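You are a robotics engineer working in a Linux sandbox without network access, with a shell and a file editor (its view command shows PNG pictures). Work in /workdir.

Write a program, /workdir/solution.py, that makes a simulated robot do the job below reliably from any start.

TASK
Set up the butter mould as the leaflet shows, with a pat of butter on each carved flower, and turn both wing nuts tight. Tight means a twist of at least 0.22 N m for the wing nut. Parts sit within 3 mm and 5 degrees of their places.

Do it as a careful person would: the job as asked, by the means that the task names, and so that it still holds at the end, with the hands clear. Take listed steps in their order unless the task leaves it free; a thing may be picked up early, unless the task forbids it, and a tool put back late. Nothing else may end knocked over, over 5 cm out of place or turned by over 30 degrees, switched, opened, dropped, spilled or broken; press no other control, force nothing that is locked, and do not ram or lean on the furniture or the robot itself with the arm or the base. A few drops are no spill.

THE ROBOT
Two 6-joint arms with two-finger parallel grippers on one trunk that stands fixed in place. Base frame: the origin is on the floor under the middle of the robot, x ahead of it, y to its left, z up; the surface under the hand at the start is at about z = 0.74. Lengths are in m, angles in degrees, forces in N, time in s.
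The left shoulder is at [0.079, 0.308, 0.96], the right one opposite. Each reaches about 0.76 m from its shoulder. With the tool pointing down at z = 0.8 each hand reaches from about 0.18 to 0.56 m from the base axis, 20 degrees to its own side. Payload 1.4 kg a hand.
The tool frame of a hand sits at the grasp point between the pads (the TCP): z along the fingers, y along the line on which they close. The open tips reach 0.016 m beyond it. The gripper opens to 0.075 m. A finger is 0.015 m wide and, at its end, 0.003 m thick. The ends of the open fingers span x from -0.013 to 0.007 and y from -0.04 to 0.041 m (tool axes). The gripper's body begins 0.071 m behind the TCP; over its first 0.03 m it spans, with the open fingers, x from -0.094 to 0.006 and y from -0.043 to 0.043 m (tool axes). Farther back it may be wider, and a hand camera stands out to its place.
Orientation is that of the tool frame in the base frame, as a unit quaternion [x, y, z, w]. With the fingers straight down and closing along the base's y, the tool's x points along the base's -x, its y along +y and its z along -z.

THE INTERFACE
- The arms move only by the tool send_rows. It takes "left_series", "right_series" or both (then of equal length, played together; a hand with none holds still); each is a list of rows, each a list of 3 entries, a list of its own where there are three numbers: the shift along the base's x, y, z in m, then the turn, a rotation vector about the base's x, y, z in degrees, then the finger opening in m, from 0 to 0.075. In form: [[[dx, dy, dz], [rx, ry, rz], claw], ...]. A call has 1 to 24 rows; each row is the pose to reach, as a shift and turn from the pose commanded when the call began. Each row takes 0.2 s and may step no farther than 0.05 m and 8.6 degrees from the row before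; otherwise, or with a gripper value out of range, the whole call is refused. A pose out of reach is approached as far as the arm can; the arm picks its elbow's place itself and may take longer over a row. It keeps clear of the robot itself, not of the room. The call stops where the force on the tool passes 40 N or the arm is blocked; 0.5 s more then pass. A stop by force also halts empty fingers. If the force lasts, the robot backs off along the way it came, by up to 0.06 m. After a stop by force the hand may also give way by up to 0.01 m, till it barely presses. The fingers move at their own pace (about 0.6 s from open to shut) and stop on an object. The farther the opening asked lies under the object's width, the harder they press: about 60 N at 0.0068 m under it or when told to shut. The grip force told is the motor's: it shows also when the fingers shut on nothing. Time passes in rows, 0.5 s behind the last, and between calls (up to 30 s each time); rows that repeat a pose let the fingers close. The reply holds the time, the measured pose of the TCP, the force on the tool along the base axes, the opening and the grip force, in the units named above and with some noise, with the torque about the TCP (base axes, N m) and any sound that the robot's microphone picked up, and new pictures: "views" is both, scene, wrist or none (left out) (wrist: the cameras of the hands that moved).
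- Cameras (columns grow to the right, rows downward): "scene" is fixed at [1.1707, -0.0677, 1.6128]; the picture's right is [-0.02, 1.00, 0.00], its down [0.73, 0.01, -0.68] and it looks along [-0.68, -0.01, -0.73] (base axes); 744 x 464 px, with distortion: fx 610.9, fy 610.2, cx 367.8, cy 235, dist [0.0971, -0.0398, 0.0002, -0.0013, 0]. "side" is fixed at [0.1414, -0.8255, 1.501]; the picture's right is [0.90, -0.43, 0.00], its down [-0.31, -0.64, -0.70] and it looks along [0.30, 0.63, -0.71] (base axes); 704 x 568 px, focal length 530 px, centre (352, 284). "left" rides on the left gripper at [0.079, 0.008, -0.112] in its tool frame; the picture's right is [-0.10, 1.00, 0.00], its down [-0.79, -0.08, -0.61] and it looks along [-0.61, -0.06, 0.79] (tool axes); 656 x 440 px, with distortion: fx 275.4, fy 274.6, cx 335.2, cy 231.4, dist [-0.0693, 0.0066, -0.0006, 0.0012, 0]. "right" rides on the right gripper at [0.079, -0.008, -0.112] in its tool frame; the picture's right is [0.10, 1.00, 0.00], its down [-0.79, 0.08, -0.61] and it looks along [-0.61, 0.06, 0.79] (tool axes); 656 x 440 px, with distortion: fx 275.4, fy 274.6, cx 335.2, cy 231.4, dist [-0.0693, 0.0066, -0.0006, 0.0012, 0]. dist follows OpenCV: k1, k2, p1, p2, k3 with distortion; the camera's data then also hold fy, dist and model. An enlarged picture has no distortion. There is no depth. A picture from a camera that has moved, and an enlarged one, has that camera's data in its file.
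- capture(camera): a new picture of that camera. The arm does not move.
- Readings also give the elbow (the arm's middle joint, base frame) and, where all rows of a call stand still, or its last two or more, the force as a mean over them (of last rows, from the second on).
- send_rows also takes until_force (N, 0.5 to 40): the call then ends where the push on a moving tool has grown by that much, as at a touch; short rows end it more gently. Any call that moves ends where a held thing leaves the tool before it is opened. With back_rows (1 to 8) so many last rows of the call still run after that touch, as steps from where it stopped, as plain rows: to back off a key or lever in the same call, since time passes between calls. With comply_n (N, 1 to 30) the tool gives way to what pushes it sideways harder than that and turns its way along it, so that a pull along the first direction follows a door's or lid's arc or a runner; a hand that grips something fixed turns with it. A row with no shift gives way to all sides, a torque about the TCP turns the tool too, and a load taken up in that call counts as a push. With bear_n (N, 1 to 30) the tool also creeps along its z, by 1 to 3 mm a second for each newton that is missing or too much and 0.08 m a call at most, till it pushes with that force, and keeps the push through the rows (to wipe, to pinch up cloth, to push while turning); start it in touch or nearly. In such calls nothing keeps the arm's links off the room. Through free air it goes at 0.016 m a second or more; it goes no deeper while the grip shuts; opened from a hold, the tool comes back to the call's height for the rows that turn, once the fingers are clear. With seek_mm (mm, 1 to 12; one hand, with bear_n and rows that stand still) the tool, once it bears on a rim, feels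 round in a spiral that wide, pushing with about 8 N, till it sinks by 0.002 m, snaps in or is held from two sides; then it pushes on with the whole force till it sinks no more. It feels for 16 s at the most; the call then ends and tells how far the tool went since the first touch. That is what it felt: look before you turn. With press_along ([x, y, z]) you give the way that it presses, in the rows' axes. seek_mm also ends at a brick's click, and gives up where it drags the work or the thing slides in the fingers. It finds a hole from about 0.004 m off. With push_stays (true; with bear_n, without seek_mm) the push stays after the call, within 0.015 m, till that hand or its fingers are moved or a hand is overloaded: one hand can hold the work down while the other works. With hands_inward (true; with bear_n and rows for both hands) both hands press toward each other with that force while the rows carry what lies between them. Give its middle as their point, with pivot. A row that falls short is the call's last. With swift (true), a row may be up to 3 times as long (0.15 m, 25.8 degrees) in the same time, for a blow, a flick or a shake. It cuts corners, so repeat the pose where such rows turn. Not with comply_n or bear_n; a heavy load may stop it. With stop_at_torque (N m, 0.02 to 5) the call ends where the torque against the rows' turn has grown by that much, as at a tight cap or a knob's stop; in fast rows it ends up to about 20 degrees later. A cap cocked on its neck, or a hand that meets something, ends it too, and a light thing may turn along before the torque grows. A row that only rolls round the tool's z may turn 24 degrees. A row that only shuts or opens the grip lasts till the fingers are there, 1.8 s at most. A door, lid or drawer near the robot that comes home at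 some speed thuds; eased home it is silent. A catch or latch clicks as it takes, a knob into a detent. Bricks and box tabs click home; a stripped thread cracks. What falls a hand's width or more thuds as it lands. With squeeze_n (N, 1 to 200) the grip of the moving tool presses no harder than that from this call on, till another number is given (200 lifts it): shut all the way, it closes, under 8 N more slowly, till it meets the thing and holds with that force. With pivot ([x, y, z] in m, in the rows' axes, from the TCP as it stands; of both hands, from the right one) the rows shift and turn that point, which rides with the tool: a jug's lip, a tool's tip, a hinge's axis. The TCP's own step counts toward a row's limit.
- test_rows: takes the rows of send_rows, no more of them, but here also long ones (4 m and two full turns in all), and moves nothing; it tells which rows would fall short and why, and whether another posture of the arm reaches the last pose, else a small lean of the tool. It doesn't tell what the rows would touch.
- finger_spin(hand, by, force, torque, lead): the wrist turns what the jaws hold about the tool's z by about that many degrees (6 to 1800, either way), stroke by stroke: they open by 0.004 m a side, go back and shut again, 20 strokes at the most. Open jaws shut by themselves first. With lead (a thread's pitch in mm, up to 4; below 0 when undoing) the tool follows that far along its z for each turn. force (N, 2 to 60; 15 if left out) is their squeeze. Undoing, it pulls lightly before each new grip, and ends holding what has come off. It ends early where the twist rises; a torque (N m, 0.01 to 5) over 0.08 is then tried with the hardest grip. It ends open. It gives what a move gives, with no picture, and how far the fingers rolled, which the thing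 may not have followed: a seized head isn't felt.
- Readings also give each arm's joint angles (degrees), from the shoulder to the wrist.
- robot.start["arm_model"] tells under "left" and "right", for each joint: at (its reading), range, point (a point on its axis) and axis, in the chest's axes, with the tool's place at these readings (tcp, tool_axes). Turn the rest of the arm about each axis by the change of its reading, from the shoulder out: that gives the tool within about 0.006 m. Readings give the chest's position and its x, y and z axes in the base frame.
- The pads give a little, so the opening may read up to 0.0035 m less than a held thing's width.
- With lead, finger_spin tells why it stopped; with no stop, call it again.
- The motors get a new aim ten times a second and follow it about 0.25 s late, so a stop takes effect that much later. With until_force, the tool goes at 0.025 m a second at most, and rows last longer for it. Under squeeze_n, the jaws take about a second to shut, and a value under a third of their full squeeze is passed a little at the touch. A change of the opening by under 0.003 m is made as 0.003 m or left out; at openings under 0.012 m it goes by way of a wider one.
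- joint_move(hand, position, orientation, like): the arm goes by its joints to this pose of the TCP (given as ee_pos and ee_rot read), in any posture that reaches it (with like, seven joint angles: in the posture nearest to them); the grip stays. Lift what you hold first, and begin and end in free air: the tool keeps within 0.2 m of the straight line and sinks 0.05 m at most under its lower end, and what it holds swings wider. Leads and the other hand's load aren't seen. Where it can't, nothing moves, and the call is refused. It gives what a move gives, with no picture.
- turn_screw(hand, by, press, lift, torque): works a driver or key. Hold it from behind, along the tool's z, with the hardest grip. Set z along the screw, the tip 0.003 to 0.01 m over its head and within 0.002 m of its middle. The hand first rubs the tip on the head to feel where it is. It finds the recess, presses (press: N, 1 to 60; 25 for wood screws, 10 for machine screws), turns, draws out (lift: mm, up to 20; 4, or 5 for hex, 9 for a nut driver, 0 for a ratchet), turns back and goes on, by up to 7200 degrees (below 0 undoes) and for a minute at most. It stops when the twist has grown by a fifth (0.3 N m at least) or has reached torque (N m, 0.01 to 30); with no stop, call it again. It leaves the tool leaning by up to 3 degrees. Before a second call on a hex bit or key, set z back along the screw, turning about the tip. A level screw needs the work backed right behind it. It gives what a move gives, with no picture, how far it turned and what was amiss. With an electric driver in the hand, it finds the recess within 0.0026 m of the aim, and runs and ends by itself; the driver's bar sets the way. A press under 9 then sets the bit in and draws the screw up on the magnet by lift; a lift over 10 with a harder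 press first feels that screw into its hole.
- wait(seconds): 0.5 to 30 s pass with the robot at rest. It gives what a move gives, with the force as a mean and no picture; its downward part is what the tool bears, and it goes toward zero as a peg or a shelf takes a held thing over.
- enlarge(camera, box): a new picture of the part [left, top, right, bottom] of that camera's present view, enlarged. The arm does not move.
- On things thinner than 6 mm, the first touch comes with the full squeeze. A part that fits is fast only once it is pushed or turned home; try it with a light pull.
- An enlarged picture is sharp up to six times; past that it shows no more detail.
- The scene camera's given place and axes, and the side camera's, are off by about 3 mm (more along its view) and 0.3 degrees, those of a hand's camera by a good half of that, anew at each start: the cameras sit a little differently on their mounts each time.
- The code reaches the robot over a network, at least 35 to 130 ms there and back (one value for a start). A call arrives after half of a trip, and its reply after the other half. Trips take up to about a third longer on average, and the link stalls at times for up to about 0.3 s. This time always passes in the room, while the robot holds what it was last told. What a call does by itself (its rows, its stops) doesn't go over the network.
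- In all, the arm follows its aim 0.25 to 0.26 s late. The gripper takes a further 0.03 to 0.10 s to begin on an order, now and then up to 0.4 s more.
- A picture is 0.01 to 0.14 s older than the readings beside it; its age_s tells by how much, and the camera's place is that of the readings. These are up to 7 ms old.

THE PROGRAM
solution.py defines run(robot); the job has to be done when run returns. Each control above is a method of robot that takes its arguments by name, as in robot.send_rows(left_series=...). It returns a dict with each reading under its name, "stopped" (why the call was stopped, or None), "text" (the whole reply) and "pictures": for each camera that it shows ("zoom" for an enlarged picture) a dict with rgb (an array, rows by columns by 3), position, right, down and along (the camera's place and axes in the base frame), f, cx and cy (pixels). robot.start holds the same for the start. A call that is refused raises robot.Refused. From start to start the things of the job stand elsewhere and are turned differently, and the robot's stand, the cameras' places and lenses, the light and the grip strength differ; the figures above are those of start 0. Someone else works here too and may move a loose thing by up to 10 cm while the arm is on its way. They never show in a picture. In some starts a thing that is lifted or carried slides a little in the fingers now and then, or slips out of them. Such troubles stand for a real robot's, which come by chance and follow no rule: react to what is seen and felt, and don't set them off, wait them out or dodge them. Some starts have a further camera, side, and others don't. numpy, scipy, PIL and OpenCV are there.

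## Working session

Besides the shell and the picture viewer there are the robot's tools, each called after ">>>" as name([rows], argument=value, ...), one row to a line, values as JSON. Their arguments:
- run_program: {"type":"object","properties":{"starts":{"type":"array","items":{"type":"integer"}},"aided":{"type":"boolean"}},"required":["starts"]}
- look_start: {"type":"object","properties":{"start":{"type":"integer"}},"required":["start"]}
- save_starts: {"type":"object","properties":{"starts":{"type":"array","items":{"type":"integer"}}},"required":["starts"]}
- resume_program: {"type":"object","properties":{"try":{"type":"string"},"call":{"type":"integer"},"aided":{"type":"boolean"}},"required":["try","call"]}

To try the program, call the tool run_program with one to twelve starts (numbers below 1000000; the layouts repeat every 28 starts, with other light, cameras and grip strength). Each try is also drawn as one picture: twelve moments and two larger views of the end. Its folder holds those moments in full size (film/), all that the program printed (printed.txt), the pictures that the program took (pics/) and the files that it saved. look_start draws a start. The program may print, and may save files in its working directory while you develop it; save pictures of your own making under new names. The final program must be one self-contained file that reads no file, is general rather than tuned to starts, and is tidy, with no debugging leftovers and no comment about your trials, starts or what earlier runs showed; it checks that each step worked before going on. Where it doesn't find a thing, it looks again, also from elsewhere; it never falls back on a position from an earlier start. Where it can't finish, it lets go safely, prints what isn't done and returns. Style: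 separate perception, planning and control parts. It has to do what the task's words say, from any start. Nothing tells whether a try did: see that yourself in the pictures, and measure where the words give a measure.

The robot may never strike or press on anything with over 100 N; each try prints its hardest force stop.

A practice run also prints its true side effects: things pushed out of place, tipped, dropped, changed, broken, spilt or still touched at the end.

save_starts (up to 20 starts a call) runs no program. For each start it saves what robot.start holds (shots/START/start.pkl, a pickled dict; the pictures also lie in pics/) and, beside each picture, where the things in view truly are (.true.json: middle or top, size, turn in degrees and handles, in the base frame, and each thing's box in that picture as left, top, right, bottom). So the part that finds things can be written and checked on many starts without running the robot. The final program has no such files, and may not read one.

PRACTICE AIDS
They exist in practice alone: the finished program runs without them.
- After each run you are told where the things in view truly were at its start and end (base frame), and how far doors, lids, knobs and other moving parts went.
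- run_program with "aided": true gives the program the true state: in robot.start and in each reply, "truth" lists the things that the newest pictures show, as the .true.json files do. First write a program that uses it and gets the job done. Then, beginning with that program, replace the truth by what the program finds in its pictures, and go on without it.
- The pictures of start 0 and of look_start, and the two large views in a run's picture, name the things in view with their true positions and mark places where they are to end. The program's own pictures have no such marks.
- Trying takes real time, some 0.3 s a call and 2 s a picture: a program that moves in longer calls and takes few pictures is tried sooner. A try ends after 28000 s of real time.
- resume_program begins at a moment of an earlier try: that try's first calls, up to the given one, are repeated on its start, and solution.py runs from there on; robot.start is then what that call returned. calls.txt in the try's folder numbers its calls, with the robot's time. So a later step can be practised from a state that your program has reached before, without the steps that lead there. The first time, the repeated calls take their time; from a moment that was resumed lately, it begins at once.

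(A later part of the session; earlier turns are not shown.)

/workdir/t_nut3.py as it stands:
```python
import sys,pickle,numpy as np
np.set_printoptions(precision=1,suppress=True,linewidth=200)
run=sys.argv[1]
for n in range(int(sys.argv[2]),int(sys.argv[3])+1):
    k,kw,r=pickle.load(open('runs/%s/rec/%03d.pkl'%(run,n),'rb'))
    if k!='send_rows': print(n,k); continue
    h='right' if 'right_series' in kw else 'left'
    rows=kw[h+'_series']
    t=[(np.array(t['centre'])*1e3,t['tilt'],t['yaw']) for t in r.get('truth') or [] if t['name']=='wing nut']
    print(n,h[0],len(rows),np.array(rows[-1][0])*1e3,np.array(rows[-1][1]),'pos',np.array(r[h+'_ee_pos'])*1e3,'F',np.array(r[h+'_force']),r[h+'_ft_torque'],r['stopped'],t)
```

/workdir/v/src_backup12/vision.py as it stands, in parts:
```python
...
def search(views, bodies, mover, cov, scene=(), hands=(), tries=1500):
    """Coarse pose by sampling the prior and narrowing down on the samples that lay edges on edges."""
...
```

```bash
cd /workdir; cat src/job.py; cat src/control.py
```

```text
from skills import *

# ---------------------------------------------------------------- the job

MOST_STEPS, MOST_TROUBLES, EASY_RAKE = 110, 30, 12


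class Job:
    """Follows the leaflet, planning each piece of work afresh from what the model holds."""

    def __init__(self, worker):
        self.worker, self.world, self.planner = worker, worker.world, worker.planner
        self.steps, self.move, self.nuts = leaflet_steps(), None, []
        self.site, self.base_moves, self.prepared, self.stuck, self.corridors = None, 0, set(), set(), {}

    @property
    def base(self):
        return self.worker.base

    def seats_for(self, kind):
        return [seat for step in self.steps for seat in step if seat.kind == kind and not seat.thing]

    def route(self, thing, seats, where, **options):
        """The way of a part to one of these seats, with the base at `where`. A nut best goes to the stud on its own
        side, in the hand of that side."""
        goals, extra = [(seat, local) for seat in seats for local in seat.poses()], 0
        if thing.kind == "wing nut":
            studs = np.array([(where @ local)[:3, 3] for _, local in goals])
            sides = np.sign(studs[:, 1] - where[1, 3])
            self.nuts = self.nuts or sorted(self.world.of_kind("wing nut"), key=lambda t: t.pose[1, 3])
            astray = (sides > 0) != self.nuts.index(thing)
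            extra = [4 * (sides * hand.kin.foot[1] < 0) + np.minimum(turning_cost(hand, studs), 30)
                     + 15 * astray * (len(seats) > 1) for hand in self.planner.hands]
        move = self.planner.route(thing, [where @ raised(local, seat.drop) for seat, local in goals], extra, **options)
        if move and move.goal is not None:
            move.goal = goals[move.goal]
        return move

    def route_in_turn(self, thing, where, aside=False):
        """The way of a part to its seat, with all built in by then that the leaflet has before it."""
        order = [step[0].kind for step in self.steps]
        left = [t for t in self.world.things if t is not thing and t is not self.base
                and (t.kind not in order or order.index(t.kind) >= order.index(thing.kind))]
        later = Relief(self.planner.floor, left + [Body(self.base.shape if thing.kind == order[0] else MOULD, where)])
        return self.route(thing, self.seats_for(thing.kind), where, aside=aside, later=later)

    def keep_clear(self, where):
        self.planner.reserved = [footprint(self.base.shape, where, 0.03)] + [
            corridor for thing, corridor in self.corridors.items() if not thing.base]

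    def unblock(self, thing, seats):
        """The move that takes another part out of the way of the hand that is to fetch this one, or None."""
        others = sorted((t for t in self.planner.loose() if t is not thing), key=lambda t: norm(t.centre - thing.centre))
        for other in others[:4]:
            move = self.route(thing, seats, self.base.pose, without=other)
            if move:
                self.corridors[thing] = apply(stance(thing) @ move.tool, CLOUD.hull * 1.2)
                self.keep_clear(self.base.pose)
                return self.route_in_turn(other, self.base.pose, aside=True)
        return None

    def rake_for(self, thing, limit=40):
        """The move with the bar that serves to draw a far part nearer, or None if there is none under this cost."""
        bar, reserved, moves = self.world.of_kind("press bar")[0], self.planner.reserved, []
        if thing in self.planner.loose() and thing is not bar and not bar.base and thing.shoves < 3:
            for place, pull in self.planner.rakes(thing, bar)[:12]:
                swept = [footprint(thing.shape, moved(thing.pose, pull * part)) for part in (0, 1)]
                self.planner.reserved = reserved + [np.vstack(swept)]
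                move = self.planner.route(bar, [place, place @ pose(rot_z(math.pi))], as_rake=True)
                self.planner.reserved = reserved
                if move and move.cost < limit:
                    move.rakes = None if move.goal is None else (thing, pull)
                    moves.append(move)
                    if move.cost < EASY_RAKE:
                        break
        return min(moves, key=lambda move: round(move.cost / 2), default=None)

    def nudge(self, thing):
        """Pushes a part to where it is easier to grasp. Returns whether there was a way to."""
        plan = thing.shoves < 5 and self.planner.nudge(thing)
        if plan:
            thing.shoves += 1
            self.worker.nudge(thing, *plan)
        return bool(plan)

    def carry(self, move):
        if move.spare() < (STRAIN if move.thing.tried_grasps else 0.03):
            move = self.rake_for(move.thing, EASY_RAKE) or move
        self.move = move
        self.worker.note("move", move)
        self.worker.pick(self.worker.call_on(move.hand), move)
        self.worker.deliver(move)

    def prepare(self):
        """Clears the site, brings the base there, and moves the parts that could not be fetched once the mould stands.
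        Returns whether there was something to do."""
        if self.site is None:
            self.site = self.planner.site(self.base, self.stuck)
        sited = norm(pose_gap(self.base.pose, self.site)[0]) < 0.02 and abs(
            wrap(yaw_of(self.base.pose) - yaw_of(self.site), math.pi)) < 10 * DEG or self.base_moves >= 3
        where = self.base.pose if sited else self.site
        self.keep_clear(where)
        in_way = self.planner.fallen_on(self.base) + ([] if sited else self.planner.lying_on(self.base, where))
        others = [t for t in self.planner.loose() if t not in self.prepared]
        for thing in sorted(in_way + others, key=lambda t: self.planner.distance(t) < 0.68):
            move = self.route_in_turn(thing, where, aside=thing in in_way)
            if not move and self.planner.distance(thing) > 0.55:
                move = self.rake_for(thing)
            if move and move.goal and move.thing is thing:
                self.prepared.add(thing)
            elif move:
                self.carry(move)
                return True
            elif thing in in_way and not sited and thing not in self.stuck:
                self.stuck.add(thing)
                self.site = None
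                return True
        if not sited:
            self.base_moves, self.prepared = self.base_moves + 1, set()
            self.worker.move_base(self.site)
        return not sited

    def build(self, step):
        """Brings a part of this step nearer to its seat, or screws it down."""
        started = [seat for seat in step if seat.thing and not seat.done]
        if started:
            return self.worker.screw_down(started[0])
        seat = next(seat for seat in step if not seat.done)
        seats = self.seats_for(seat.kind) if seat.kind == "wing nut" else [seat]
        self.keep_clear(self.base.pose)
        parts = [t for t in self.world.of_kind(seat.kind) if not t.base]
        if seat.kind != "wing nut" and any(self.worker.settle_in(t, seat) for t in parts):
            return None
        moves = [self.route(t, seats, self.base.pose) if t in parts else self.route_in_turn(t, self.base.pose, aside=True)
                 for t in self.planner.fallen_on(self.base)]
        if not any(moves):
            moves = [self.route(t, seats, self.base.pose) for t in parts]
        if not any(moves):
            moves = [self.unblock(t, seats) or self.rake_for(t) for t in parts]
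        if any(moves):
            self.carry(min(filter(None, moves), key=lambda move: move.cost))
        elif not any(self.nudge(t) for t in parts):
            raise Stuck("there is no way to fetch a " + seat.kind)

    def advance(self):
        """Does the next piece of work. Returns False when there is none left."""
        step = next((step for step in self.steps if not all(seat.done for seat in step)), None)
        lost = [t for t in self.world.things if t.lost or t.strikes > 2]
        if step is None:
            return False
        if self.base is None:
            self.worker.survey()
        elif self.move and self.move.thing.holder and not self.base.lost:
            if self.move.tries > 1 and not self.move.droop:
                self.move = self.planner.aside(self.move.hand)
            self.worker.deliver(self.move)
        elif lost:
            lost[0].lost = True
            self.worker.find_again(lost[0])
        elif any(seat.thing for seat in self.steps[0]) or not self.prepare():
            self.build(step)
        return True

    def recover(self):
        """Takes note of what has left the fingers, and gets the hands clear."""
        for hand, arm in self.worker.arms.items():
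            if hand.has_lost_load():
                thing = hand.load
                self.world.put(thing, at_rest(thing.kind, thing.pose), spread(30, 30))
                thing.lost = True
        for arm in self.worker.arms.values():
            self.worker.withdraw(arm)

    def work(self):
        troubles, shaken = 0, False
        for _ in range(MOST_STEPS):
            try:
                if shaken:
                    self.recover()
                shaken = False
                if not self.advance():
                    return
            except Stuck:
                raise
            except Exception as trouble:
                print("Trouble:", trouble)
                troubles, shaken = troubles + 1, True
                if troubles > MOST_TROUBLES:
                    break
        raise Stuck("too many tries have failed")

    def finish(self):
        """Puts down what a hand still holds, takes the hands away, and tells what is left."""
        for _ in range(3):
            try:
                self.recover()
                if self.move and self.move.thing.holder:
                    self.worker.deliver(self.move if self.move.droop else self.planner.aside(self.move.hand))
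                self.worker.park()
                break
            except Exception as trouble:
                print("Trouble:", trouble)
        left = [seat.kind for step in self.steps for seat in step if not seat.done]
        print("Not done: " + ", ".join(left) if left else "The mould is set up and both wing nuts are tight.")


def run(robot):
    world = World(robot.start)
    job = Job(Worker(robot, world, Planner(world)))
    try:
        job.work()
    except Stuck as reason:
        print("Giving up:", reason)
    job.finish()
from planning import *

# ---------------------------------------------------------------- control

ROW_SHIFT, ROW_TURN, MAX_ROWS = 0.045, 8.4 * DEG, 24
CREEPS_BELOW = 36 * DEG  # With a straighter elbow the hand takes seconds to get to where it is read.


class Trouble(Exception):
    """A step did not go as planned; the job makes things safe, looks again and plans anew."""


class FellShort(Trouble):
    """The arm could not take a pose, and its call ended there."""


class Lag:
    """How far each joint comes to rest from its aim: friction against the last motion, and sag. Learnt on the way."""

    def __init__(self):
        self.state = np.column_stack([np.array([0.13, 0.3, 0.25, 0.12, 0.2, 0.15]), np.zeros(6)]) * DEG
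        self.cov = np.tile(np.diag([0.12 * DEG, 0.2 * DEG]) ** 2, (6, 1, 1))

    def lead(self, motion):
        return self.state[:, 0] * np.tanh(motion / (0.04 * DEG)) + self.state[:, 1]

    def learn(self, motion, travel, lag):
        self.cov[:, 0, 0] += (0.01 * DEG) ** 2
        self.cov[:, 1, 1] += (0.02 * DEG) ** 2 + (0.004 * travel) ** 2
        for j in np.flatnonzero(np.abs(motion) > 0.08 * DEG):
            row = np.array([np.sign(motion[j]), 1])
            gain = self.cov[j] @ row / (row @ self.cov[j] @ row + (0.06 * DEG) ** 2)
            self.state[j] += gain * np.clip(lag[j] - row @ self.state[j], -0.4 * DEG, 0.4 * DEG)
            self.cov[j] -= np.outer(gain, row @ self.cov[j])


def falls_short(reply):
    return "out of reach" in reply["text"]


def check(reply):
    if reply["stopped"]:
        raise Trouble(reply["stopped"])
    if falls_short(reply):
        raise FellShort("a pose is out of reach")


class Arm:
    """Moves one hand by true poses and looks through its camera."""

    def __init__(self, link, world, name):
        self.link, self.world, self.name = link, world, name
        self.hand = world.hands[name]
        self.kin, self.lag = self.hand.kin, Lag()
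        self.aim = self.hand.reading.copy()
        self.opening = min(self.hand.width, OPEN)
        self.picture = self.view = None
        self.adrift = self.gentle = False

    def rows(self, aims):
        return [[d.tolist(), (a / DEG).tolist(), self.opening] for d, a in (pose_gap(self.aim, p) for p in aims)]

    def update(self, reply, aim):
        ended = bool(reply["stopped"]) or falls_short(reply)
        self.aim = self.hand.reading.copy() if ended else aim
        self.adrift |= ended
        self.picture = reply["pictures"].get(self.name)

    def send(self, aims, opening=None, look=False, **options):
        """Plays these commanded poses. Returns whether the torque that was asked for stopped it."""
        if self.gentle and self.opening > 0:
            options.setdefault("squeeze_n", 200)
        self.gentle = options["squeeze_n"] < 8 if "squeeze_n" in options else self.gentle
        self.opening = self.opening if opening is None else float(np.clip(opening, 0, OPEN))
        alarms = 0
        while aims:
            part, aims = aims[:MAX_ROWS], aims[MAX_ROWS:]
            views = {"views": "wrist"} if look and not aims else {}
            reply = self.link.send_rows(**{self.name + "_series": self.rows(part)}, **views, **options)
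            self.world.take_reading(reply)
            self.update(reply, part[-1])
            stop = reply["stopped"] or ""
            if "torque grew" in stop:
                return True
            if self.hand.has_lost_load():
                raise Trouble("the part has left the fingers")
            if "left the tool" in stop and self.gentle and self.hand.squeeze > 1.5 and alarms < 4:  # It still holds.
                reached = min(range(len(part)), key=lambda i: norm(pose_gap(self.aim, part[i])[0]))
                aims, alarms = [between(self.aim, part[reached], 0.5)] + part[reached:] + aims, alarms + 1
            else:
                check(reply)
        return False

    def aims(self, tools, pace=1.0):
        """Commanded poses that take the tool through these true poses, straight in joint space, ahead by the lag."""
        aims, aimed, was = [self.aim], self.kin.solve(self.aim)[0], self.hand.joints_for(self.hand.tool)
        for tool, before in zip(tools, [None, *tools]):
            if tool is before:
                aims.append(aims[-1])
                continue
            q = self.hand.joints_for(tool)
            goal, count = q + self.lag.lead(q - was), 1
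            while True:
                leg = [aims[-1]] + [self.kin.frames(aimed + (goal - aimed) * i / count)[2] for i in range(1, count + 1)]
                gaps = [pose_gap(a, b) for a, b in zip(leg, leg[1:])]
                over = max(max(norm(d) / ROW_SHIFT, norm(a) / ROW_TURN) for d, a in gaps) / pace
                if over <= 1 or count > 200:
                    break
                count = max(count + 1, int(count * over))
            aims, aimed, was = aims + leg[1:], goal, q
        return aims[1:]

    def go(self, tools, opening=None, pace=1.0, free=True, **options):
        """Moves through these true poses; `free` says that nothing is touched on the way."""
        before = self.hand.joints_for(self.hand.tool)
        last = self.hand.joints_for(tools[-2]) if len(tools) > 1 else before
        aims = self.aims(tools, pace)
        settling = 14 if self.kin.solve(aims[-1])[0][2] < CREEPS_BELOW else 1
        stopped = self.send(aims + aims[-1:] * settling, opening, **options)
        if free and not stopped:
            now = self.hand.joints_for(self.hand.tool)
            motion = self.hand.joints_for(tools[-1]) - last if len(tools) > 1 else now - before
            likely = self.kin.frames(now + self.lag.lead(motion))[2]
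            if self.adrift or (settling == 1 and norm(pose_gap(likely, self.aim)[0]) > 0.012):
                self.aim, self.adrift = likely, False
            elif settling == 1:
                self.lag.learn(motion, np.abs(now - before).max(), self.kin.solve(self.aim)[0] - now)
        return stopped

    def straight(self, tool, step=0.015, start=None):
        """True poses on the straight way to this one, from where the tool is or from `start`."""
        start = self.hand.tool if start is None else start
        d, a = pose_gap(start, tool)
        count = max(1, math.ceil(max(norm(d) / step, norm(a) / (ROW_TURN * 0.9))))
        return [between(start, tool, i / count) for i in range(1, count + 1)]

    def grip(self, opening, rows=1, **options):
        return self.send([self.aim] * rows, opening, **options)

    def rest(self):
        self.send([self.aim] * 2, look=True)

    def look(self):
        """Fits the model to the picture from where the hand now is."""
        self.view = View(self.picture or self.link.capture(camera=self.name)["pictures"][self.name])
        self.picture = None
        self.world.observe(self.view, self.hand)


def go_together(paths, opening=None, **options):
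    """Takes the arms through their true poses, row by row."""
    for arm in paths:
        arm.opening = arm.opening if opening is None else opening
    aims = {arm: arm.aims(tools) for arm, tools in paths.items()}
    count = max(map(len, aims.values()))
    aims = {arm: [rows[len(rows) * i // count] for i in range(count)] + rows[-1:] for arm, rows in aims.items()}
    for first in range(0, count + 1, MAX_ROWS):
        parts = {arm: rows[first:first + MAX_ROWS] for arm, rows in aims.items()}
        reply = next(iter(aims)).link.send_rows(**{arm.name + "_series": arm.rows(p) for arm, p in parts.items()}, **options)
        next(iter(aims)).world.take_reading(reply)
        for arm, part in parts.items():
            arm.update(reply, part[-1])
        check(reply)
```

```bash
cd /workdir; sed -n 255,432p src/skills.py
```

```text
        if abs(hand.width - move.width + 1 * MM) > (12 if move.rough else 5 if thing.kind == "butter pat" else 3.5) * MM:
            raise Trouble("the grip on the %s failed" % thing.kind)
        planned, grip = inv(move.tool), inv(hand.tool) @ thing.pose
        d, turn = pose_gap(planned, grip)
        grip, cov = moved(planned, d * [1, 0, 1], turn * [0, 1, 0]), spread((0.8, 0.2, 0.8), (0.4, 1.5, 0.25))
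        if move.rough:
            grip = between(planned, inv(hand.tool) @ thing.pose, 0.5)
            cov = spread(3, (3, 3, 12), planned[:3, :3] @ thing.pose[:3, :3].T)
        elif thing.kind == "butter pat":
            across = np.abs(move.tool[:2, 1])
            thing.shape = make_butter(squeezed=1 - across * (1 - (hand.width + 0.2 * MM) / move.width))
        elif thing.kind == "pressing block" or (thing.kind == "wing nut" and not touching):
            grip = moved(grip, turn=planned[:3, 2] * (turn @ planned[:3, 2]))
            cov = cov + spread(0, (0, 0, 3), planned[:3, :3])
        elif thing.kind == "wing nut":
            grip = inv(hand.tool) @ thing.pose
            grip = moved(grip, -apply(grip, UP * WING_TIP) * [0, 1, 0])
            about_tips = carried(np.eye(3), -grip[:3, 2] * WING_TIP)
            cov = about_tips @ spread((1, 0.3, 1), (4, 7, 4)) @ about_tips.T
        self.world.take(thing, hand, grip, cov)
        arm.go(arm.straight(raised(hand.tool, 0.03), 0.01), look=True)
        self.watch(arm, thing)
        inward = self.planner.off_edge(hand)
        self.note("inward", inward / MM)
        if inward.any():
            arm.go(arm.straight(moved(hand.tool, inward)))

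    def let_go(self, arm, move, opening):
        self.world.put(move.thing, move.thing.pose, spread(1.5, 2), arm.hand)
        arm.grip(opening, 2)

    def put_down(self, arm, move):
        thing = move.thing

        def tool(height):
            planned = move.place @ (move.tool if move.rough or thing.kind == "wing nut" else inv(thing.grip))
            lowest = apply(planned @ thing.grip, thing.shape.corners)[:, 2].min()
            return raised(planned, TABLE + height - lowest)

        self.travel(arm, tool(0.02))
        arm.look()
        arm.go(arm.straight(tool(-1.5 * MM), 0.005), free=False)
        self.note("tilt", math.degrees(math.acos(thing.pose[2, 2])))
        if apply(thing.pose, thing.shape.corners)[:, 2].min() > TABLE + 5 * MM:
            self.planner.floor.shun(move.place[:3, 3])
            move.tries += 1
            raise Trouble("the %s does not get down to the table" % thing.kind)
        self.let_go(arm, move, move.opening)
        rest = at_rest(thing.kind, thing.pose)
        self.world.put(thing, rest, resting_doubt(thing, rest, 2.5, 5), arm.hand)
        thing.guesses = []
        back = -unit(arm.hand.tool[:3, 2] * [1, 1, 0]) * 0.02 * (move.opening < move.width + 7 * MM)
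        clear = moved(arm.hand.tool, back + UP * 4 * MM)
        arm.go(arm.straight(clear, 0.007) + arm.straight(raised(clear, 0.046), start=clear), look=True)
        self.watch(arm, thing)

    def swing(self, arm, move, droop):
        """Lets the bar turn to this slope in a light grip on one end, with its other end on the table."""
        bar, level = move.thing, move.place @ move.tool
        ahead, length = -unit(np.cross(UP, level[:3, 1])), bar.shape.size[0] / 2 - RAKE_HOLD[0]
        way = [moved(level, length * (ahead * (1 - math.cos(a)) + UP * math.sin(a))) for a in np.linspace(move.droop, droop, 12)]
        self.travel(arm, raised(way[0], 0.005), look=False)
        arm.grip(0, 3, squeeze_n=2)
        move.droop = droop
        arm.go(way, free=False)
        arm.grip(0, 3, squeeze_n=200)
        self.world.take(bar, arm.hand, about(PAD, rot_y(droop)) @ inv(move.tool), spread((2, 0.2, 2), (0.4, 3, 0.4)))
        arm.go(arm.straight(raised(arm.hand.tool, 0.02)), look=True)
        self.watch(arm, bar)

    def rake(self, arm, move):
        """Draws a far part nearer with the end of the bar, which is then to go back to where it lay."""
        bar, (thing, pull) = move.thing, move.rakes
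        start = moved(move.place @ move.tool @ about(PAD, rot_y(DROOP)) @ inv(move.tool), -thing.pose[:3, 3])
        move.rakes, move.goal, move.place = None, None, bar.guesses[0]
        thing.shoves += 1

        def tool(height, part=0.0):
            return moved(start, thing.pose[:3, 3] + UP * height + pull * part) @ inv(bar.grip)

        self.swing(arm, move, DROOP)
        self.travel(arm, tool(0.04))
        self.watch(arm, bar, thing)
        arm.go(arm.straight(tool(0.01)), look=True)
        self.watch(arm, bar, thing)
        self.glance(thing)
        self.note("grasp", arm, tool(0.01))
        low, end = -5 * MM, 1 + 0.02 / norm(pull)
        way = arm.straight(tool(low), 0.005) + arm.straight(tool(low, end), 0.008, tool(low))
        arm.go(way + arm.straight(tool(0.04, end - 0.1), 0.012, way[-1]), free=False)
        self.take_as_shoved(thing, pull * 0.9)

    def take_as_shoved(self, thing, push):
        there = moved(thing.pose, push)
        self.world.put(thing, there, resting_doubt(thing, there, 15, 15))
        thing.lost, thing.guesses, thing.tried_grasps = True, [there], []

    def nudge(self, thing, hand, tool, push):
        """Pushes a part clear of its neighbours with the fingertips."""
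        arm, start = self.call_on(hand), moved(tool, -thing.pose[:3, 3])
        self.travel(arm, raised(tool, 0.06), POKING)
        self.watch(arm, thing)
        arm.go(arm.straight(moved(start, thing.pose[:3, 3] + UP * 0.025)), look=True)
        self.watch(arm, thing)
        start = moved(start, thing.pose[:3, 3])
        end = moved(start, push + unit(push) * 0.01)
        self.take_as_shoved(thing, push)
        way = arm.straight(start, 0.006) + arm.straight(end, 0.005, start) + arm.straight(raised(end, 0.05), 0.01, end)
        arm.go(way, free=False)

    def deliver(self, move):
        """Takes the part in the hand to its seat or to its place on the table."""
        arm = self.call_on(move.hand)
        move.tries += 1
        if move.rakes:
            self.rake(arm, move)
        if move.droop:
            self.swing(arm, move, 0)
        if not move.goal:
            self.put_down(arm, move)
        elif move.thing.kind == "wing nut":
            self.start_nut(arm, move)
        else:
            self.insert(arm, move)

    def withdraw(self, arm):
        """Lifts a hand that is down among the things; an empty one opens a little first."""
        if arm.hand.tool[2, 3] < TABLE + 0.17:
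            if not arm.hand.load:
                arm.go([arm.hand.tool], min(arm.hand.width + 0.012, OPEN), free=False)
            with contextlib.suppress(FellShort):
                arm.go(arm.straight(raised(arm.hand.tool, 0.04), 0.008))

    def misfit(self, thing, place):
        """How far the part's lower corners are from over their places, and how high the highest is above its place."""
        corners = np.array([(x, y, 0) for x in (-0.5, 0.5) for y in (-0.5, 0.5)]) * thing.shape.size
        gaps = apply(inv(place) @ thing.pose, corners) - corners
        return np.abs(gaps[:, :2]).max(), gaps[:, 2].max()

    def hover(self, arm, thing, local, height, tolerance):
        """Brings the held part over its seat, and corrects it by eye."""
        for _ in range(3):
            arm.go(arm.straight(self.base.pose @ raised(local, height) @ inv(thing.grip), 0.008), look=True)
            self.watch(arm, thing, self.base)
            if self.misfit(thing, self.base.pose @ local)[0] < tolerance:
                break
        self.note("align", thing, self.base.pose @ local)

    def peck(self, arm, thing, local, entry, depth):
        """Lowers the part past an entry. Where it lands on the rim, the picture shows how to aim the next try."""
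        offset, limit, rng = np.zeros(3), np.array([4 * MM, 4 * MM, 2 * DEG]), np.random.default_rng(0)

        def tool(height):
            return self.base.pose @ local @ pose(rot_z(offset[2]), (*offset[:2], height)) @ inv(thing.grip)

        for attempt in range(12):
            above = tool(entry + 4 * MM)
            arm.go([above] * 3 + arm.straight(tool(depth), 0.0025, above), pace=0.3, free=False, look=True)
            self.world.jolt(thing)
            self.watch(arm, thing, self.base)
            if attempt % 3 == 1 or thing.kind == "butter pat":
                self.glance(thing)
            self.note("down", thing, self.base.pose @ local, entry, depth, arm.hand.force, offset)
            at = inv(self.base.pose @ local) @ thing.pose
            tipped_up = thing.kind == "butter pat" and at[2, 2] < math.cos(2.5 * DEG)
            if self.misfit(thing, self.base.pose @ local)[1] < entry - 2.5 * MM and not tipped_up:
                return offset
            scatter = rng.normal(size=3) * [0.6 * MM, 0.6 * MM, 0.5 * MM / thing.shape.size[0]] * (attempt > 2)
            offset = np.clip(offset - 0.7 * np.array([*at[:2, 3], yaw_of(at)]) + scatter, -limit, limit)
        raise Trouble("the %s does not go in" % thing.kind)

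    def sweep_in(self, arm, thing, local):
        """Drags a long side's lower corner across the groove till it drops in, then lowers the other end."""
        out, end = np.sign(local[1, 3] * local[1, 1]), np.sign(apply(inv(thing.grip), PAD)[0])
        corner = np.array([end * 98, out * 5, 0]) * MM

        def play(step, *keys):
            """Each key: the corner's shift toward its end, outward and up (mm), and how far the other end is raised."""
```

```bash
cd /workdir; grep -h -E "down +(cross|carved|press)" runs/08[0-4]_*/log.txt | cut -c1-150 | head -120; grep -n -A40 -m1 "^.\{0,8\}18[3-5] " runs/084_start47/log.txt | cut -c1-220
```

```text
110:[183 468s] down [0.1 0.2 -0.2] [0.1 -0.0 0.2] entry 0 cmd 0 F [0.7 -1.4 2.0] off [0.0 0.0 0.0] 
111-[185 472s] placed [-0.0 0.5 -0.3] [0.1 0.0 0.4]
112-CK 185 589s real 115s cpu
113-[185 472s] === move cross board left cost 0.3 lean 20 w 10 [424.2 343.7 747.5] -> [406.9 -47.7 763.9] True 
114-[189 481s] grasp miss [0.5 -1.0 -0.2] [-0.1 -0.1 -0.0]
115-[190 482s] width 9.0 10.0
116-[191 483s] inward [0. 0. 0.]
117-[193 489s] align [0.4 1.6 57.7] [0.3 0.1 0.1]
118-[195 492s] align [0.5 0.6 53.7] [0.0 -0.1 0.2]
119-[196 495s] down [0.3 0.8 42.2] [0.1 0.0 0.2] entry 50 cmd 43 F [0.7 0.5 0.0] off [0.0 0.0 0.0] 
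120-[197 498s] down [0.4 0.8 15.2] [0.0 -0.1 0.2] entry 22 cmd 15 F [-1.2 1.5 -0.4] off [0.0 0.0 0.0] 
121-[198 500s] down [0.8 0.4 11.7] [-0.1 -0.2 0.1] entry 0 cmd 0 F [1.1 -1.1 7.0] off [0.0 0.0 0.0] 
122-[200 504s] placed [0.5 0.2 0.7] [1.7 1.2 -0.5]
123-CK 200 637s real 122s cpu
124-[200 504s] === move cross board left cost 0.0 lean 10 w 10 [434.5 294.7 747.4] -> [376.7 105.5 764.0] True 
125-[201 508s] look l cross 1.00/53 | bad: ['carve']
126-[203 512s] grasp miss [-0.7 -0.2 0.7] [-0.2 -0.0 -0.1]
127-[204 514s] width 9.1 10.0
128-[205 515s] inward [0. 0. 0.]
129-[206 519s] look l cross 0.95/40 base 0.79/343 | bad: []
130-[207 521s] align [-1.9 -1.0 59.4] [0.2 0.1 0.1]
131-[208 521s] glance side cross 0.98/204 base 0.94/210 | bad: ['cross']
132-[209 524s] look l cross 0.98/40 base 0.78/352 | bad: []
133-[209 524s] align [1.3 0.7 54.5] [0.4 -0.3 -0.1]
134-[210 527s] down [0.3 0.1 42.5] [0.0 0.1 -0.0] entry 50 cmd 43 F [-0.2 0.0 0.0] off [0.0 0.0 0.0] 
135-[211 530s] look l cross 1.00/39 base 0.82/369 | bad: ['cross']
136-[211 530s] down [0.8 0.5 14.4] [0.0 0.2 0.0] entry 22 cmd 15 F [0.1 0.2 0.0] off [0.0 0.0 0.0] 
137-[212 532s] look l cross 1.00/33 base 0.82/340 | bad: ['cross']
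138-[212 532s] down [0.7 0.6 0.0] [-0.0 0.1 0.0] entry 0 cmd 0 F [-1.1 -0.2 2.9] off [0.0 0.0 0.0] 
139-[214 536s] placed [0.2 0.5 -0.1] [-0.0 0.4 -0.2]
140-CK 214 690s real 129s cpu
141-[214 536s] === move butter pat right cost 0.0 lean 10 w 44 [266.2 -144.9 748.1] -> [399.5 -9.5 798.0] True 
142-[216 543s] look r butte 0.96/90 | bad: ['cross']
143-[218 547s] grasp miss [-0.4 0.8 0.4] [-0.1 0.4 -0.1]
144-[219 550s] width 42.6 44.0
145-[220 551s] inward [15.  0.  0.]
146-[223 560s] align [1.9 -0.3 47.5] [-0.0 -0.1 0.2]
147-[224 560s] glance scene butte 0.79/169 base 0.93/301 | bad: ['cross']
148-[227 565s] align [1.1 0.7 40.9] [0.1 0.2 -0.0]
149-[229 568s] down [1.7 -0.7 32.4] [-0.3 0.3 -0.2] entry 38 cmd 31 F [-0.3 -0.4 0.0] off [0.0 0.0 0.0] 
150-[231 570s] down [1.5 0.2 21.2] [-0.2 -0.9 -0.1] entry 0 cmd 0 F [-0.6 -1.0 0.1] off [0.0 0.0 0.0] 
```

```bash
cd /workdir; python - <<'E'
import glob,re,collections
res=collections.defaultdict(list)
for f in sorted(glob.glob('runs/0[6-8]*/log.txt')):
    kind=None
    for l in open(f):
        m=re.search(r'=== move (\w+ \w+)',l)
        if m: kind=m.group(1)
        m=re.search(r'\[(\d+) \d+s\] down \[(.*?)\] \[(.*?)\] entry 0 cmd 0 F \[(.*?)\]',l)
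        if m: res[kind].append((float(m.group(2).split()[2]),float(m.group(4).split()[2]),f[5:17],m.group(1),m.group(2),m.group(3)))
import numpy as np
for k,v in res.items():
    z=np.array([a[0] for a in v]); print(k,len(v),np.percentile(z,[0,10,50,90,100]).round(1), 'F',np.percentile([a[1] for a in v],[0,10,50,90,100]).round(1))
    if k!='butter pat':
        for a in v:
            if a[0]>1.5: print('   ',a)
E
sed -n 432,445p src/skills.py; grep -n -i -B1 -A12 "def make_cross\|def make_long\|def make_side\|def make_base" src/shapes.py; sed -n 95,112p runs/084_start47/log.txt | cut -c1-200
```

```text
long side 128 [ 2.1  3.1  4.4  8.3 10.5] F [-2.2 -1.1 -0.2  1.4  3.3]
    (7.8, 0.6, '060_start15/', '155', '-5.1 3.1 7.8', '0.4 1.8 0.3')
    (3.6, -0.1, '060_start15/', '157', '-5.5 -0.0 3.6', '0.5 2.4 -0.4')
    (4.2, -0.7, '060_start15/', '194', '-6.5 0.4 4.2', '-0.4 1.8 0.0')
    (3.4, -1.1, '061_start13/', '182', '5.4 -0.2 3.4', '-0.2 -2.0 0.0')
    (4.3, -1.3, '061_start13/', '196', '-5.3 -0.1 4.3', '0.0 1.6 -0.0')
    (8.2, 1.4, '061_start18/', '152', '-4.1 4.6 8.2', '0.6 1.4 -0.2')
    (3.2, -0.4, '061_start18/', '154', '-5.4 0.0 3.2', '0.3 2.0 -0.2')
    (3.9, -0.5, '061_start18/', '172', '-5.0 -0.1 3.9', '0.4 1.9 -0.2')
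    (7.9, 2.0, '061_start19/', '151', '6.4 7.2 7.9', '1.0 -1.9 0.5')
    (7.4, 1.0, '061_start19/', '153', '9.0 1.0 7.4', '0.7 -1.7 -0.0')
    (3.5, -1.4, '061_start19/', '155', '7.2 -0.0 3.5', '-0.0 -1.3 -0.0')
    (2.9, -1.1, '061_start19/', '181', '-5.6 -0.8 2.9', '0.5 2.4 0.1')
    (5.0, -2.2, '061_start4/l', '135', '-6.3 -0.7 5.0', '0.4 1.9 -0.1')
    (4.2, -1.2, '061_start4/l', '150', '-4.2 -0.0 4.2', '-0.4 1.6 0.2')
    (7.5, 0.5, '062_start29/', '118', '-4.0 6.0 7.5', '1.0 1.1 0.1')
    (8.3, 1.4, '062_start29/', '120', '-4.2 1.2 8.3', '0.4 1.6 0.1')
    (3.4, -0.5, '062_start29/', '122', '-6.4 0.2 3.4', '0.2 2.5 -0.1')
    (4.4, -0.6, '062_start29/', '137', '-5.0 -0.6 4.4', '0.5 2.2 0.0')
    (8.0, 0.1, '062_start30/', '112', '-4.0 5.1 8.0', '0.7 1.4 0.0')
    (3.8, 0.0, '062_start30/', '114', '-2.3 -0.6 3.8', '0.1 1.7 -0.3')
    (2.8, -1.0, '062_start30/', '129', '-5.4 -0.5 2.8', '0.1 2.0 -0.0')
    (7.4, 0.7, '062_start40/', '101', '4.4 -4.7 7.4', '-0.5 -1.6 0.3')
    (4.1, -0.6, '062_start40/', '103', '4.2 0.2 4.1', '-0.2 -1.5 0.3')
    (4.9, -0.8, '062_start40/', '118', '-3.2 0.5 4.9', '0.5 1.9 0.0')
    (7.8, -0.4, '062_start43/', '160', '-4.9 4.1 7.8', '0.4 1.1 0.2')
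    (4.2, 0.0, '062_start43/', '162', '-6.4 0.4 4.2', '-0.3 2.1 -0.1')
    (3.4, -0.3, '062_start43/', '178', '-5.4 -0.2 3.4', '0.4 2.1 0.0')
    (7.7, 1.4, '063_start19/', '125', '-2.7 4.6 7.7', '0.2 1.1 -0.3')
    (7.9, 1.1, '063_start19/', '127', '-0.2 1.6 7.9', '0.8 1.4 -0.1')
    (3.5, -0.4, '063_start19/', '129', '-3.2 -0.0 3.5', '0.3 2.0 -0.1')
    (8.2, 1.1, '063_start19/', '146', '-0.7 0.2 8.2', '0.6 1.4 0.0')
    (3.4, -0.3, '063_start19/', '148', '-6.0 -0.4 3.4', '-0.3 2.2 -0.0')
    (8.4, 0.3, '063_start34/', '151', '-2.7 3.3 8.4', '0.3 1.2 0.0')
    (8.9, 0.7, '063_start34/', '153', '-1.7 2.1 8.9', '0.1 1.6 -0.1')
    (7.8, 1.5, '063_start34/', '155', '-2.3 3.4 7.8', '0.6 1.1 -0.2')
    (8.2, 0.3, '063_start34/', '157', '-3.4 1.3 8.2', '0.2 1.4 -0.1')
    (7.8, 2.2, '063_start34/', '160', '-4.9 4.3 7.8', '0.4 1.3 0.4')
    (3.1, -0.2, '063_start34/', '162', '-5.3 0.3 3.1', '0.1 1.9 -0.4')
    (3.7, -1.0, '063_start34/', '176', '-4.6 -0.0 3.7', '0.1 2.2 -0.0')
    (8.0, 1.3, '063_start36/', '124', '-4.1 2.2 8.0', '0.4 1.1 0.0')
    (3.5, 0.4, '063_start36/', '126', '-5.5 0.0 3.5', '0.2 2.0 -0.1')
    (3.8, -0.6, '063_start36/', '141', '-4.6 0.2 3.8', '0.2 2.2 -0.0')
    (6.3, 0.7, '063_start4/l', '116', '-3.2 5.9 6.3', '0.8 0.8 0.2')
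    (3.6, -0.8, '063_start4/l', '118', '-3.9 0.6 3.6', '0.1 2.2 -0.3')
    (4.9, -0.3, '063_start4/l', '134', '-4.3 0.1 4.9', '0.3 1.9 -0.2')
    (7.9, 0.9, '064_start31/', '101', '-3.4 3.6 7.9', '0.1 1.4 0.1')
    (2.9, 0.2, '064_start31/', '103', '-4.4 -0.1 2.9', '0.0 2.0 -0.2')
    (3.4, -1.3, '064_start31/', '117', '-5.1 -0.2 3.4', '0.2 1.9 -0.0')
    (9.1, 1.0, '064_start35/', '151', '6.7 5.2 9.1', '0.7 -2.7 0.2')
    (3.7, -0.4, '064_start35/', '153', '6.9 0.2 3.7', '0.2 -2.4 0.2')
    (3.0, -0.8, '064_start35/', '168', '-5.6 -0.1 3.0', '0.5 1.7 0.0')
    (8.1, 1.6, '064_start38/', '134', '-3.9 4.9 8.1', '0.9 1.3 -0.1')
    (4.1, 0.5, '064_start38/', '136', '-5.6 0.0 4.1', '0.2 2.1 -0.2')
    (4.2, -0.6, '064_start38/', '151', '-4.0 -0.0 4.2', '0.5 1.9 -0.1')
    (8.7, 0.8, '066_start42/', '108', '6.3 4.4 8.7', '0.4 -2.5 0.5')
    (3.1, -1.7, '066_start42/', '110', '6.9 -0.5 3.1', '0.1 -2.3 -0.1')
    (4.0, -1.0, '066_start42/', '136', '5.5 -0.1 4.0', '0.2 -2.2 0.1')
    (4.1, -0.2, '066_start63/', '140', '5.7 0.2 4.1', '-0.5 -1.8 0.1')
    (3.1, -0.5, '066_start63/', '157', '-6.9 -0.0 3.1', '0.2 1.9 0.3')
    (7.5, 1.6, '066_start65/', '117', '-1.5 4.1 7.5', '0.6 1.1 0.0')
    (3.3, -1.0, '066_start65/', '119', '-4.4 -0.0 3.3', '0.2 2.1 -0.2')
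    (3.7, -0.8, '066_start65/', '133', '-3.4 -0.6 3.7', '0.2 1.8 -0.2')
    (8.7, 0.8, '066_start66/', '136', '-5.9 2.2 8.7', '0.6 1.6 -0.2')
    (8.1, 0.5, '066_start66/', '138', '-2.1 0.9 8.1', '0.6 1.2 -0.0')
    (3.7, -0.2, '066_start66/', '140', '-6.1 -0.2 3.7', '-0.0 2.0 -0.2')
    (9.6, 2.9, '066_start66/', '156', '-3.6 -0.7 9.6', '0.2 1.6 0.0')
    (8.2, 1.8, '066_start66/', '158', '-1.9 1.2 8.2', '0.1 1.3 -0.1')
    (3.3, -0.3, '066_start66/', '160', '-5.0 0.3 3.3', '-0.2 1.9 -0.1')
    (3.1, -1.0, '075_start59/', '105', '-3.6 0.3 3.1', '0.3 2.1 -0.3')
    (5.7, -1.3, '075_start59/', '120', '-5.4 -0.4 5.7', '0.4 2.2 0.1')
    (10.5, 0.7, '075_start68/', '98', '2.5 -5.1 10.5', '-1.0 -1.8 -0.1')
    (5.3, -0.4, '075_start68/', '100', '2.6 0.0 5.3', '-0.4 -1.9 -0.1')
    (2.9, -0.8, '075_start68/', '115', '-2.7 0.1 2.9', '0.2 1.4 -0.1')
    (9.0, 1.3, '075_start69/', '158', '7.7 3.7 9.0', '1.2 -2.5 0.2')
    (8.3, 1.3, '075_start69/', '160', '7.1 0.6 8.3', '0.6 -2.1 -0.2')
    (2.8, -1.2, '075_start69/', '162', '6.1 -0.6 2.8', '0.3 -1.9 -0.2')
    (4.4, -0.8, '075_start69/', '176', '-5.2 -0.0 4.4', '0.6 1.9 -0.0')
    (7.9, 1.0, '075_start89/', '98', '-3.9 3.7 7.9', '0.3 1.1 0.6')
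    (3.6, -0.6, '075_start89/', '100', '-5.6 0.5 3.6', '0.1 2.4 -0.3')
    (4.7, -0.2, '075_start89/', '114', '-5.7 0.1 4.7', '0.6 2.4 -0.1')
    (7.7, 0.5, '076_start57/', '127', '-3.9 4.4 7.7', '0.5 1.1 0.3')
    (3.3, -1.3, '076_start57/', '129', '-5.2 0.1 3.3', '0.0 1.9 -0.1')
    (4.3, -0.8, '076_start57/', '147', '-5.8 -0.6 4.3', '0.5 2.1 -0.1')
    (8.2, 0.4, '076_start58/', '130', '-3.5 3.7 8.2', '0.5 1.5 -0.2')
    (3.7, -1.1, '076_start58/', '132', '-4.9 -0.4 3.7', '0.2 1.8 -0.3')
    (3.0, -0.3, '076_start58/', '148', '-5.5 -0.4 3.0', '0.4 2.0 -0.0')
    (9.0, 1.2, '076_start72/', '104', '7.0 3.8 9.0', '0.5 -2.5 0.3')
    (4.1, -0.2, '076_start72/', '106', '8.4 -0.2 4.1', '0.2 -2.3 -0.1')
    (3.9, -1.2, '076_start72/', '120', '-5.3 0.0 3.9', '0.2 2.0 -0.2')
    (7.4, 1.0, '076_start73/', '268', '-4.7 5.5 7.4', '0.9 1.1 0.0')
    (2.8, -0.1, '076_start73/', '270', '-5.4 0.1 2.8', '0.2 2.0 -0.3')
    (3.5, -0.5, '076_start73/', '287', '-4.4 0.1 3.5', '0.5 1.7 -0.1')
    (3.8, -0.8, '080_start20/', '129', '5.9 -0.2 3.8', '-0.5 -2.0 -0.1')
    (2.8, -0.9, '080_start20/', '145', '-6.4 -0.3 2.8', '0.0 2.0 -0.1')
    (7.4, 1.5, '080_start21/', '107', '-3.6 3.3 7.4', '0.7 1.0 0.1')
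    (2.4, -1.2, '080_start21/', '109', '-6.2 0.1 2.4', '-0.6 2.1 -0.3')
    (8.0, 1.3, '080_start21/', '126', '-3.6 0.9 8.0', '0.5 1.3 -0.1')
    (7.7, 1.3, '080_start21/', '128', '-3.8 1.0 7.7', '-0.4 1.2 -0.0')
    (3.1, -0.6, '080_start21/', '130', '-5.7 -0.2 3.1', '-0.4 1.9 -0.0')
    (5.5, -0.1, '080_start22/', '206', '8.0 0.2 5.5', '0.2 -2.5 -0.0')
    (4.6, -0.3, '080_start22/', '223', '5.7 0.1 4.6', '0.0 -2.4 0.0')
    (7.3, 0.4, '083_start24/', '153', '-2.6 3.0 7.3', '0.1 1.2 -0.2')
    (3.8, -0.5, '083_start24/', '155', '-4.6 -0.4 3.8', '0.7 1.9 -0.1')
    (3.0, -0.3, '083_start24/', '171', '-4.9 -0.3 3.0', '0.1 2.3 0.1')
    (7.9, 0.7, '083_start25/', '154', '5.5 4.7 7.9', '0.5 -2.0 0.3')
    (7.3, 2.3, '083_start25/', '156', '6.0 1.7 7.3', '0.6 -1.7 0.1')
    (2.1, 0.1, '083_start25/', '158', '5.1 -0.3 2.1', '-0.0 -1.7 0.0')
    (4.2, 0.3, '083_start25/', '173', '-6.9 -0.4 4.2', '0.1 2.1 0.1')
    (2.9, -1.6, '083_start50/', '237', '-4.0 0.3 2.9', '-0.1 1.7 -0.0')
    (6.5, 3.3, '083_start50/', '254', '-1.4 -0.4 6.5', '0.4 0.8 -0.3')
    (3.4, -1.2, '083_start50/', '256', '-5.3 -0.2 3.4', '0.1 1.9 -0.0')
    (9.0, -0.4, '083_start51/', '159', '8.3 5.1 9.0', '0.6 -2.6 0.4')
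    (4.5, -0.7, '083_start51/', '161', '7.2 -0.2 4.5', '0.4 -2.2 -0.0')
    (4.2, -0.5, '083_start51/', '175', '-4.7 -0.3 4.2', '0.2 2.0 -0.0')
    (8.5, 0.7, '084_start26/', '120', '-4.3 4.4 8.5', '0.7 1.5 -0.4')
    (8.2, 1.0, '084_start26/', '122', '-2.0 1.0 8.2', '0.4 1.4 -0.3')
    (8.1, 0.9, '084_start26/', '124', '-1.8 1.3 8.1', '0.4 1.2 -0.2')
    (3.8, -0.1, '084_start26/', '126', '-6.1 0.2 3.8', '0.2 2.4 -0.4')
    (4.4, -0.7, '084_start26/', '140', '-4.1 -0.1 4.4', '0.6 2.0 -0.1')
    (8.3, 1.4, '084_start27/', '120', '-3.2 5.3 8.3', '0.6 1.4 -0.3')
    (3.2, -0.7, '084_start27/', '122', '-3.8 -0.3 3.2', '0.3 1.7 -0.3')
    (6.0, -0.3, '084_start27/', '137', '-5.7 -0.6 6.0', '1.0 2.3 -0.1')
    (8.6, 1.7, '084_start46/', '189', '-4.0 1.5 8.6', '0.1 1.9 -0.3')
    (3.6, -1.0, '084_start46/', '191', '-4.6 0.1 3.6', '0.3 2.2 -0.4')
    (5.1, -0.3, '084_start46/', '258', '-4.7 -0.2 5.1', '0.3 1.7 0.0')
    (7.4, 0.7, '084_start47/', '149', '-2.0 4.3 7.4', '0.4 1.2 0.2')
    (4.6, -0.5, '084_start47/', '151', '-2.8 -0.0 4.6', '0.4 2.0 -0.1')
    (4.2, -0.8, '084_start47/', '165', '-4.0 -0.9 4.2', '0.5 2.1 0.1')
cross board 117 [-0.5 -0.3  0.   0.4 11.9] F [-0.3  1.3  2.6  4.   8.1]
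    (11.9, 8.1, '063_start36/', '158', '0.5 -0.8 11.9', '0.0 -0.0 0.1')
    (11.5, 7.1, '080_start20/', '160', '0.6 0.5 11.5', '-0.2 -0.6 0.1')
    (11.4, 6.2, '080_start20/', '169', '1.0 0.0 11.4', '-0.3 -0.4 -0.4')
    (6.0, 1.7, '084_start26/', '156', '0.0 0.5 6.0', '-0.2 -0.1 0.1')
    (11.7, 7.0, '084_start47/', '198', '0.8 0.4 11.7', '-0.1 -0.2 0.1')
carved plate 78 [-0.2  0.   0.2  0.6  0.8] F [-0.1  0.9  2.3  3.4  4.7]
butter pat 72 [19.5 21.5 22.8 24.5 29.4] F [-1.8 -1.  -0.1  1.2  2.1]
pressing block 70 [-0.3 -0.1  0.4  1.   1.7] F [-0.8  0.4  1.4  2.4  3.8]
    (1.7, -0.3, '083_start50/', '393', '0.8 0.3 1.7', '0.5 -1.1 -0.2')
press bar 35 [-1.2 -0.8 -0.3  0.2  1. ] F [0.  0.1 1.4 3.  3.5]
            """Each key: the corner's shift toward its end, outward and up (mm), and how far the other end is raised."""
            path = [arm.hand.tool]
            for x, y, z, pitch in keys:
                at = pose(rot_y(end * pitch * DEG), corner + np.array([end * x, out * y, z]) * MM) @ shift(*-corner)
                path += arm.straight(self.base.pose @ local @ at @ inv(thing.grip), step * MM, path[-1])
            arm.go(path[1:], free=z > 20, look=True)
            self.world.jolt(thing)
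            self.watch(arm, thing, self.base)
            self.note("down", thing, self.base.pose @ local, 0, z * MM, arm.hand.force, np.zeros(3))
            return apply(inv(self.base.pose @ local) @ thing.pose, corner)[2]

        for attempt in range(4):
            play(8, (-6, 3.5 + attempt, 23, 2))
            low = play(1.5, (-6, 3.5 + attempt, 9, 2), (-6, 1, 0, 2), (-6, -7, 0, 2), (-6, 5, 0, 2), (-6, 0, 0, 2))
70-
71:def make_base():
72-    """A slab with two grooves, four pegs, and two threaded studs on collars."""
73-    s = Shape("base", (274, 124, 120))
74-    s.prism(rectangle(137, 62), 2, 24)
75-    s.block((-137, 137), (-62, 62), (2, 18))
76-    s.block((-137, 137), (-23.6, 23.6), (18, 24))
77-    for way in (-1, 1):
78-        s.block((-137, 137), (way * 34.4, way * 62), (18, 24))
79-        s.block((way * 98.5, way * 137), (-62, 62), (18, 24))
80-        s.prism(rectangle(98.5, 5.4, way * 29), 18, 24, ribs=False, inward=True, ends=(0, 1))
81-        s.rod(way * 118, 8, 24, 97)
82-        s.rod(way * 118, 3.6, 97, 120, rounding=1, ends=(0, 1))
83-        for peg in (-20, 20):
[163 417s] down [-6.0 -2.2 26.6] [-0.3 1.7 0.1] entry 0 cmd 23 F [0.0 0.1 0.1] off [0.0 0.0 0.0] 
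[165 426s] down [-4.0 -0.9 4.2] [0.5 2.1 0.1] entry 0 cmd 0 F [-1.3 1.2 -0.8] off [0.0 0.0 0.0] 
[166 429s] down [0.6 -0.0 -0.4] [0.3 0.1 0.1] entry 0 cmd -3 F [0.8 -0.8 0.0] off [0.0 0.0 0.0] 
[168 433s] placed [-0.0 -0.0 0.1] [-0.5 -0.1 0.1]
CK 168 528s real 104s cpu
[168 433s] === move cross board left cost 0.0 lean 10 w 10 [413.9 392.8 747.5] -> [391.4 29.5 764.0] True 
[174 444s] grasp miss [0.3 -1.6 0.3] [-0.3 -0.1 -0.1]
[175 446s] width 9.1 10.0
[176 447s] inward [0. 0. 0.]
[178 454s] align [-0.8 0.2 59.6] [0.2 0.2 0.1]
[179 454s] glance side cross 0.49/109 base 0.97/161 | bad: ['long ', 'cross']
[179 454s] glance again 0.67 0.68 cross 0.97/40 base 0.87/460 | bad: []
[180 460s] align [-0.7 0.2 54.0] [0.2 0.2 0.1]
[181 463s] down [0.0 0.7 43.1] [0.2 -0.0 0.1] entry 50 cmd 43 F [0.6 -0.5 -0.2] off [0.0 0.0 0.0] 
[182 466s] down [0.4 0.0 14.8] [0.2 -0.1 0.2] entry 22 cmd 15 F [0.3 -0.3 0.2] off [0.0 0.0 0.0] 
[183 468s] down [0.1 0.2 -0.2] [0.1 -0.0 0.2] entry 0 cmd 0 F [0.7 -1.4 2.0] off [0.0 0.0 0.0] 
[185 472s] placed [-0.0 0.5 -0.3] [0.1 0.0 0.4]
CK 185 589s real 115s cpu
```

```bash
cd /workdir; ls runs/084_start47/ov | sed -n 1,400p | tr '\n' ' ' | cut -c1-1500; python t_nut3.py 084_start47 195 200 | cut -c1-260
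```

```text
013.jpg 014.jpg 015.jpg 019.jpg 025.jpg 027.jpg 028.jpg 029.jpg 034.jpg 040.jpg 042.jpg 043.jpg 044.jpg 047.jpg 052.jpg 053.jpg 054.jpg 055.jpg 059.jpg 063.jpg 064.jpg 065.jpg 066.jpg 069.jpg 073.jpg 075.jpg 089.jpg 091.jpg 092.jpg 093.jpg 096.jpg 098.jpg 099.jpg 100.jpg 103.jpg 104.jpg 105.jpg 106.jpg 107.jpg 108.jpg 109.jpg 111.jpg 113.jpg 114.jpg 115.jpg 117.jpg 121.jpg 122.jpg 123.jpg 124.jpg 126.jpg 127.jpg 128.jpg 129.jpg 130.jpg 131.jpg 132.jpg 134.jpg 136.jpg 137.jpg 138.jpg 142.jpg 144.jpg 145.jpg 146.jpg 147.jpg 149.jpg 151.jpg 152.jpg 154.jpg 155.jpg 156.jpg 157.jpg 159.jpg 160.jpg 161.jpg 162.jpg 163.jpg 165.jpg 166.jpg 168.jpg 169.jpg 170.jpg 171.jpg 176.jpg 177.jpg 178.jpg 179.jpg 180.jpg 181.jpg 182.jpg 183.jpg 185.jpg 186.jpg 187.jpg 188.jpg 191.jpg 192.jpg 193.jpg 194.jpg 195.jpg 196.jpg 197.jpg 198.jpg 200.jpg 201.jpg 202.jpg 203.jpg 205.jpg 206.jpg 207.jpg 208.jpg 209.jpg 210.jpg 211.jpg 212.jpg 214.jpg 216.jpg 217.jpg 218.jpg 220.jpg 222.jpg 223.jpg 224.jpg 225.jpg 226.jpg 227.jpg 228.jpg 229.jpg 230.jpg 231.jpg 234.jpg 236.jpg 237.jpg 238.jpg 239.jpg 242.jpg 243.jpg 244.jpg 245.jpg 246.jpg 247.jpg 248.jpg 249.jpg 250.jpg 251.jpg 252.jpg 255.jpg 257.jpg 258.jpg 259.jpg 260.jpg 264.jpg 265.jpg 266.jpg 267.jpg 268.jpg 269.jpg 270.jpg 272.jpg 274.jpg 275.jpg 276.jpg 278.jpg 279.jpg 280.jpg 281.jpg 282.jpg 283.jpg 284.jpg 286.jpg 288.jpg 289.jpg 290.jpg 292.jpg 293.jpg 294.jpg 295.jpg 296.jpg 297.jpg 298.jpg 299.jpg 301.jpg 302.jpg 303.jpg 304.jpg 306.jpg 307.
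195 l 2 [-0.9 -1.7 -4.1] [-0.5  0.1 -0.2] pos [408.3 -45.1 869.6] F [-1.7  2.6 -0.7] [0.05, 0.03, 0.0] None []
196 l 9 [ -0.9   0.1 -16.1] [ 0.5  0.4 -0.1] pos [408.6 -44.6 858.4] F [0.7 0.5 0. ] [-0.01, -0.03, 0.01] None []
197 l 10 [  0.3   0.4 -27.9] [ 0.1 -0.1  0. ] pos [408.4 -44.9 831.4] F [-1.2  1.5 -0.4] [-0.02, -0.02, 0.0] None []
198 l 5 [ -0.4  -0.2 -18. ] [-0.1  0.1 -0. ] pos [408.8 -45.  827.2] F [ 1.1 -1.1  7. ] [0.1, 0.07, 0.05] None []
199 l 2 [0. 0. 0.] [0. 0. 0.] pos [409.4 -46.7 819.4] F [-0.7  0.5  1.5] [0.05, 0.04, -0.03] None []
200 l 7 [ 2.7 -2.3 63.2] [-0.8 -1.1  0.1] pos [410.6 -46.4 868.5] F [-0.6  0.7 -1.1] [0.0, -0.04, -0.01] None []
```

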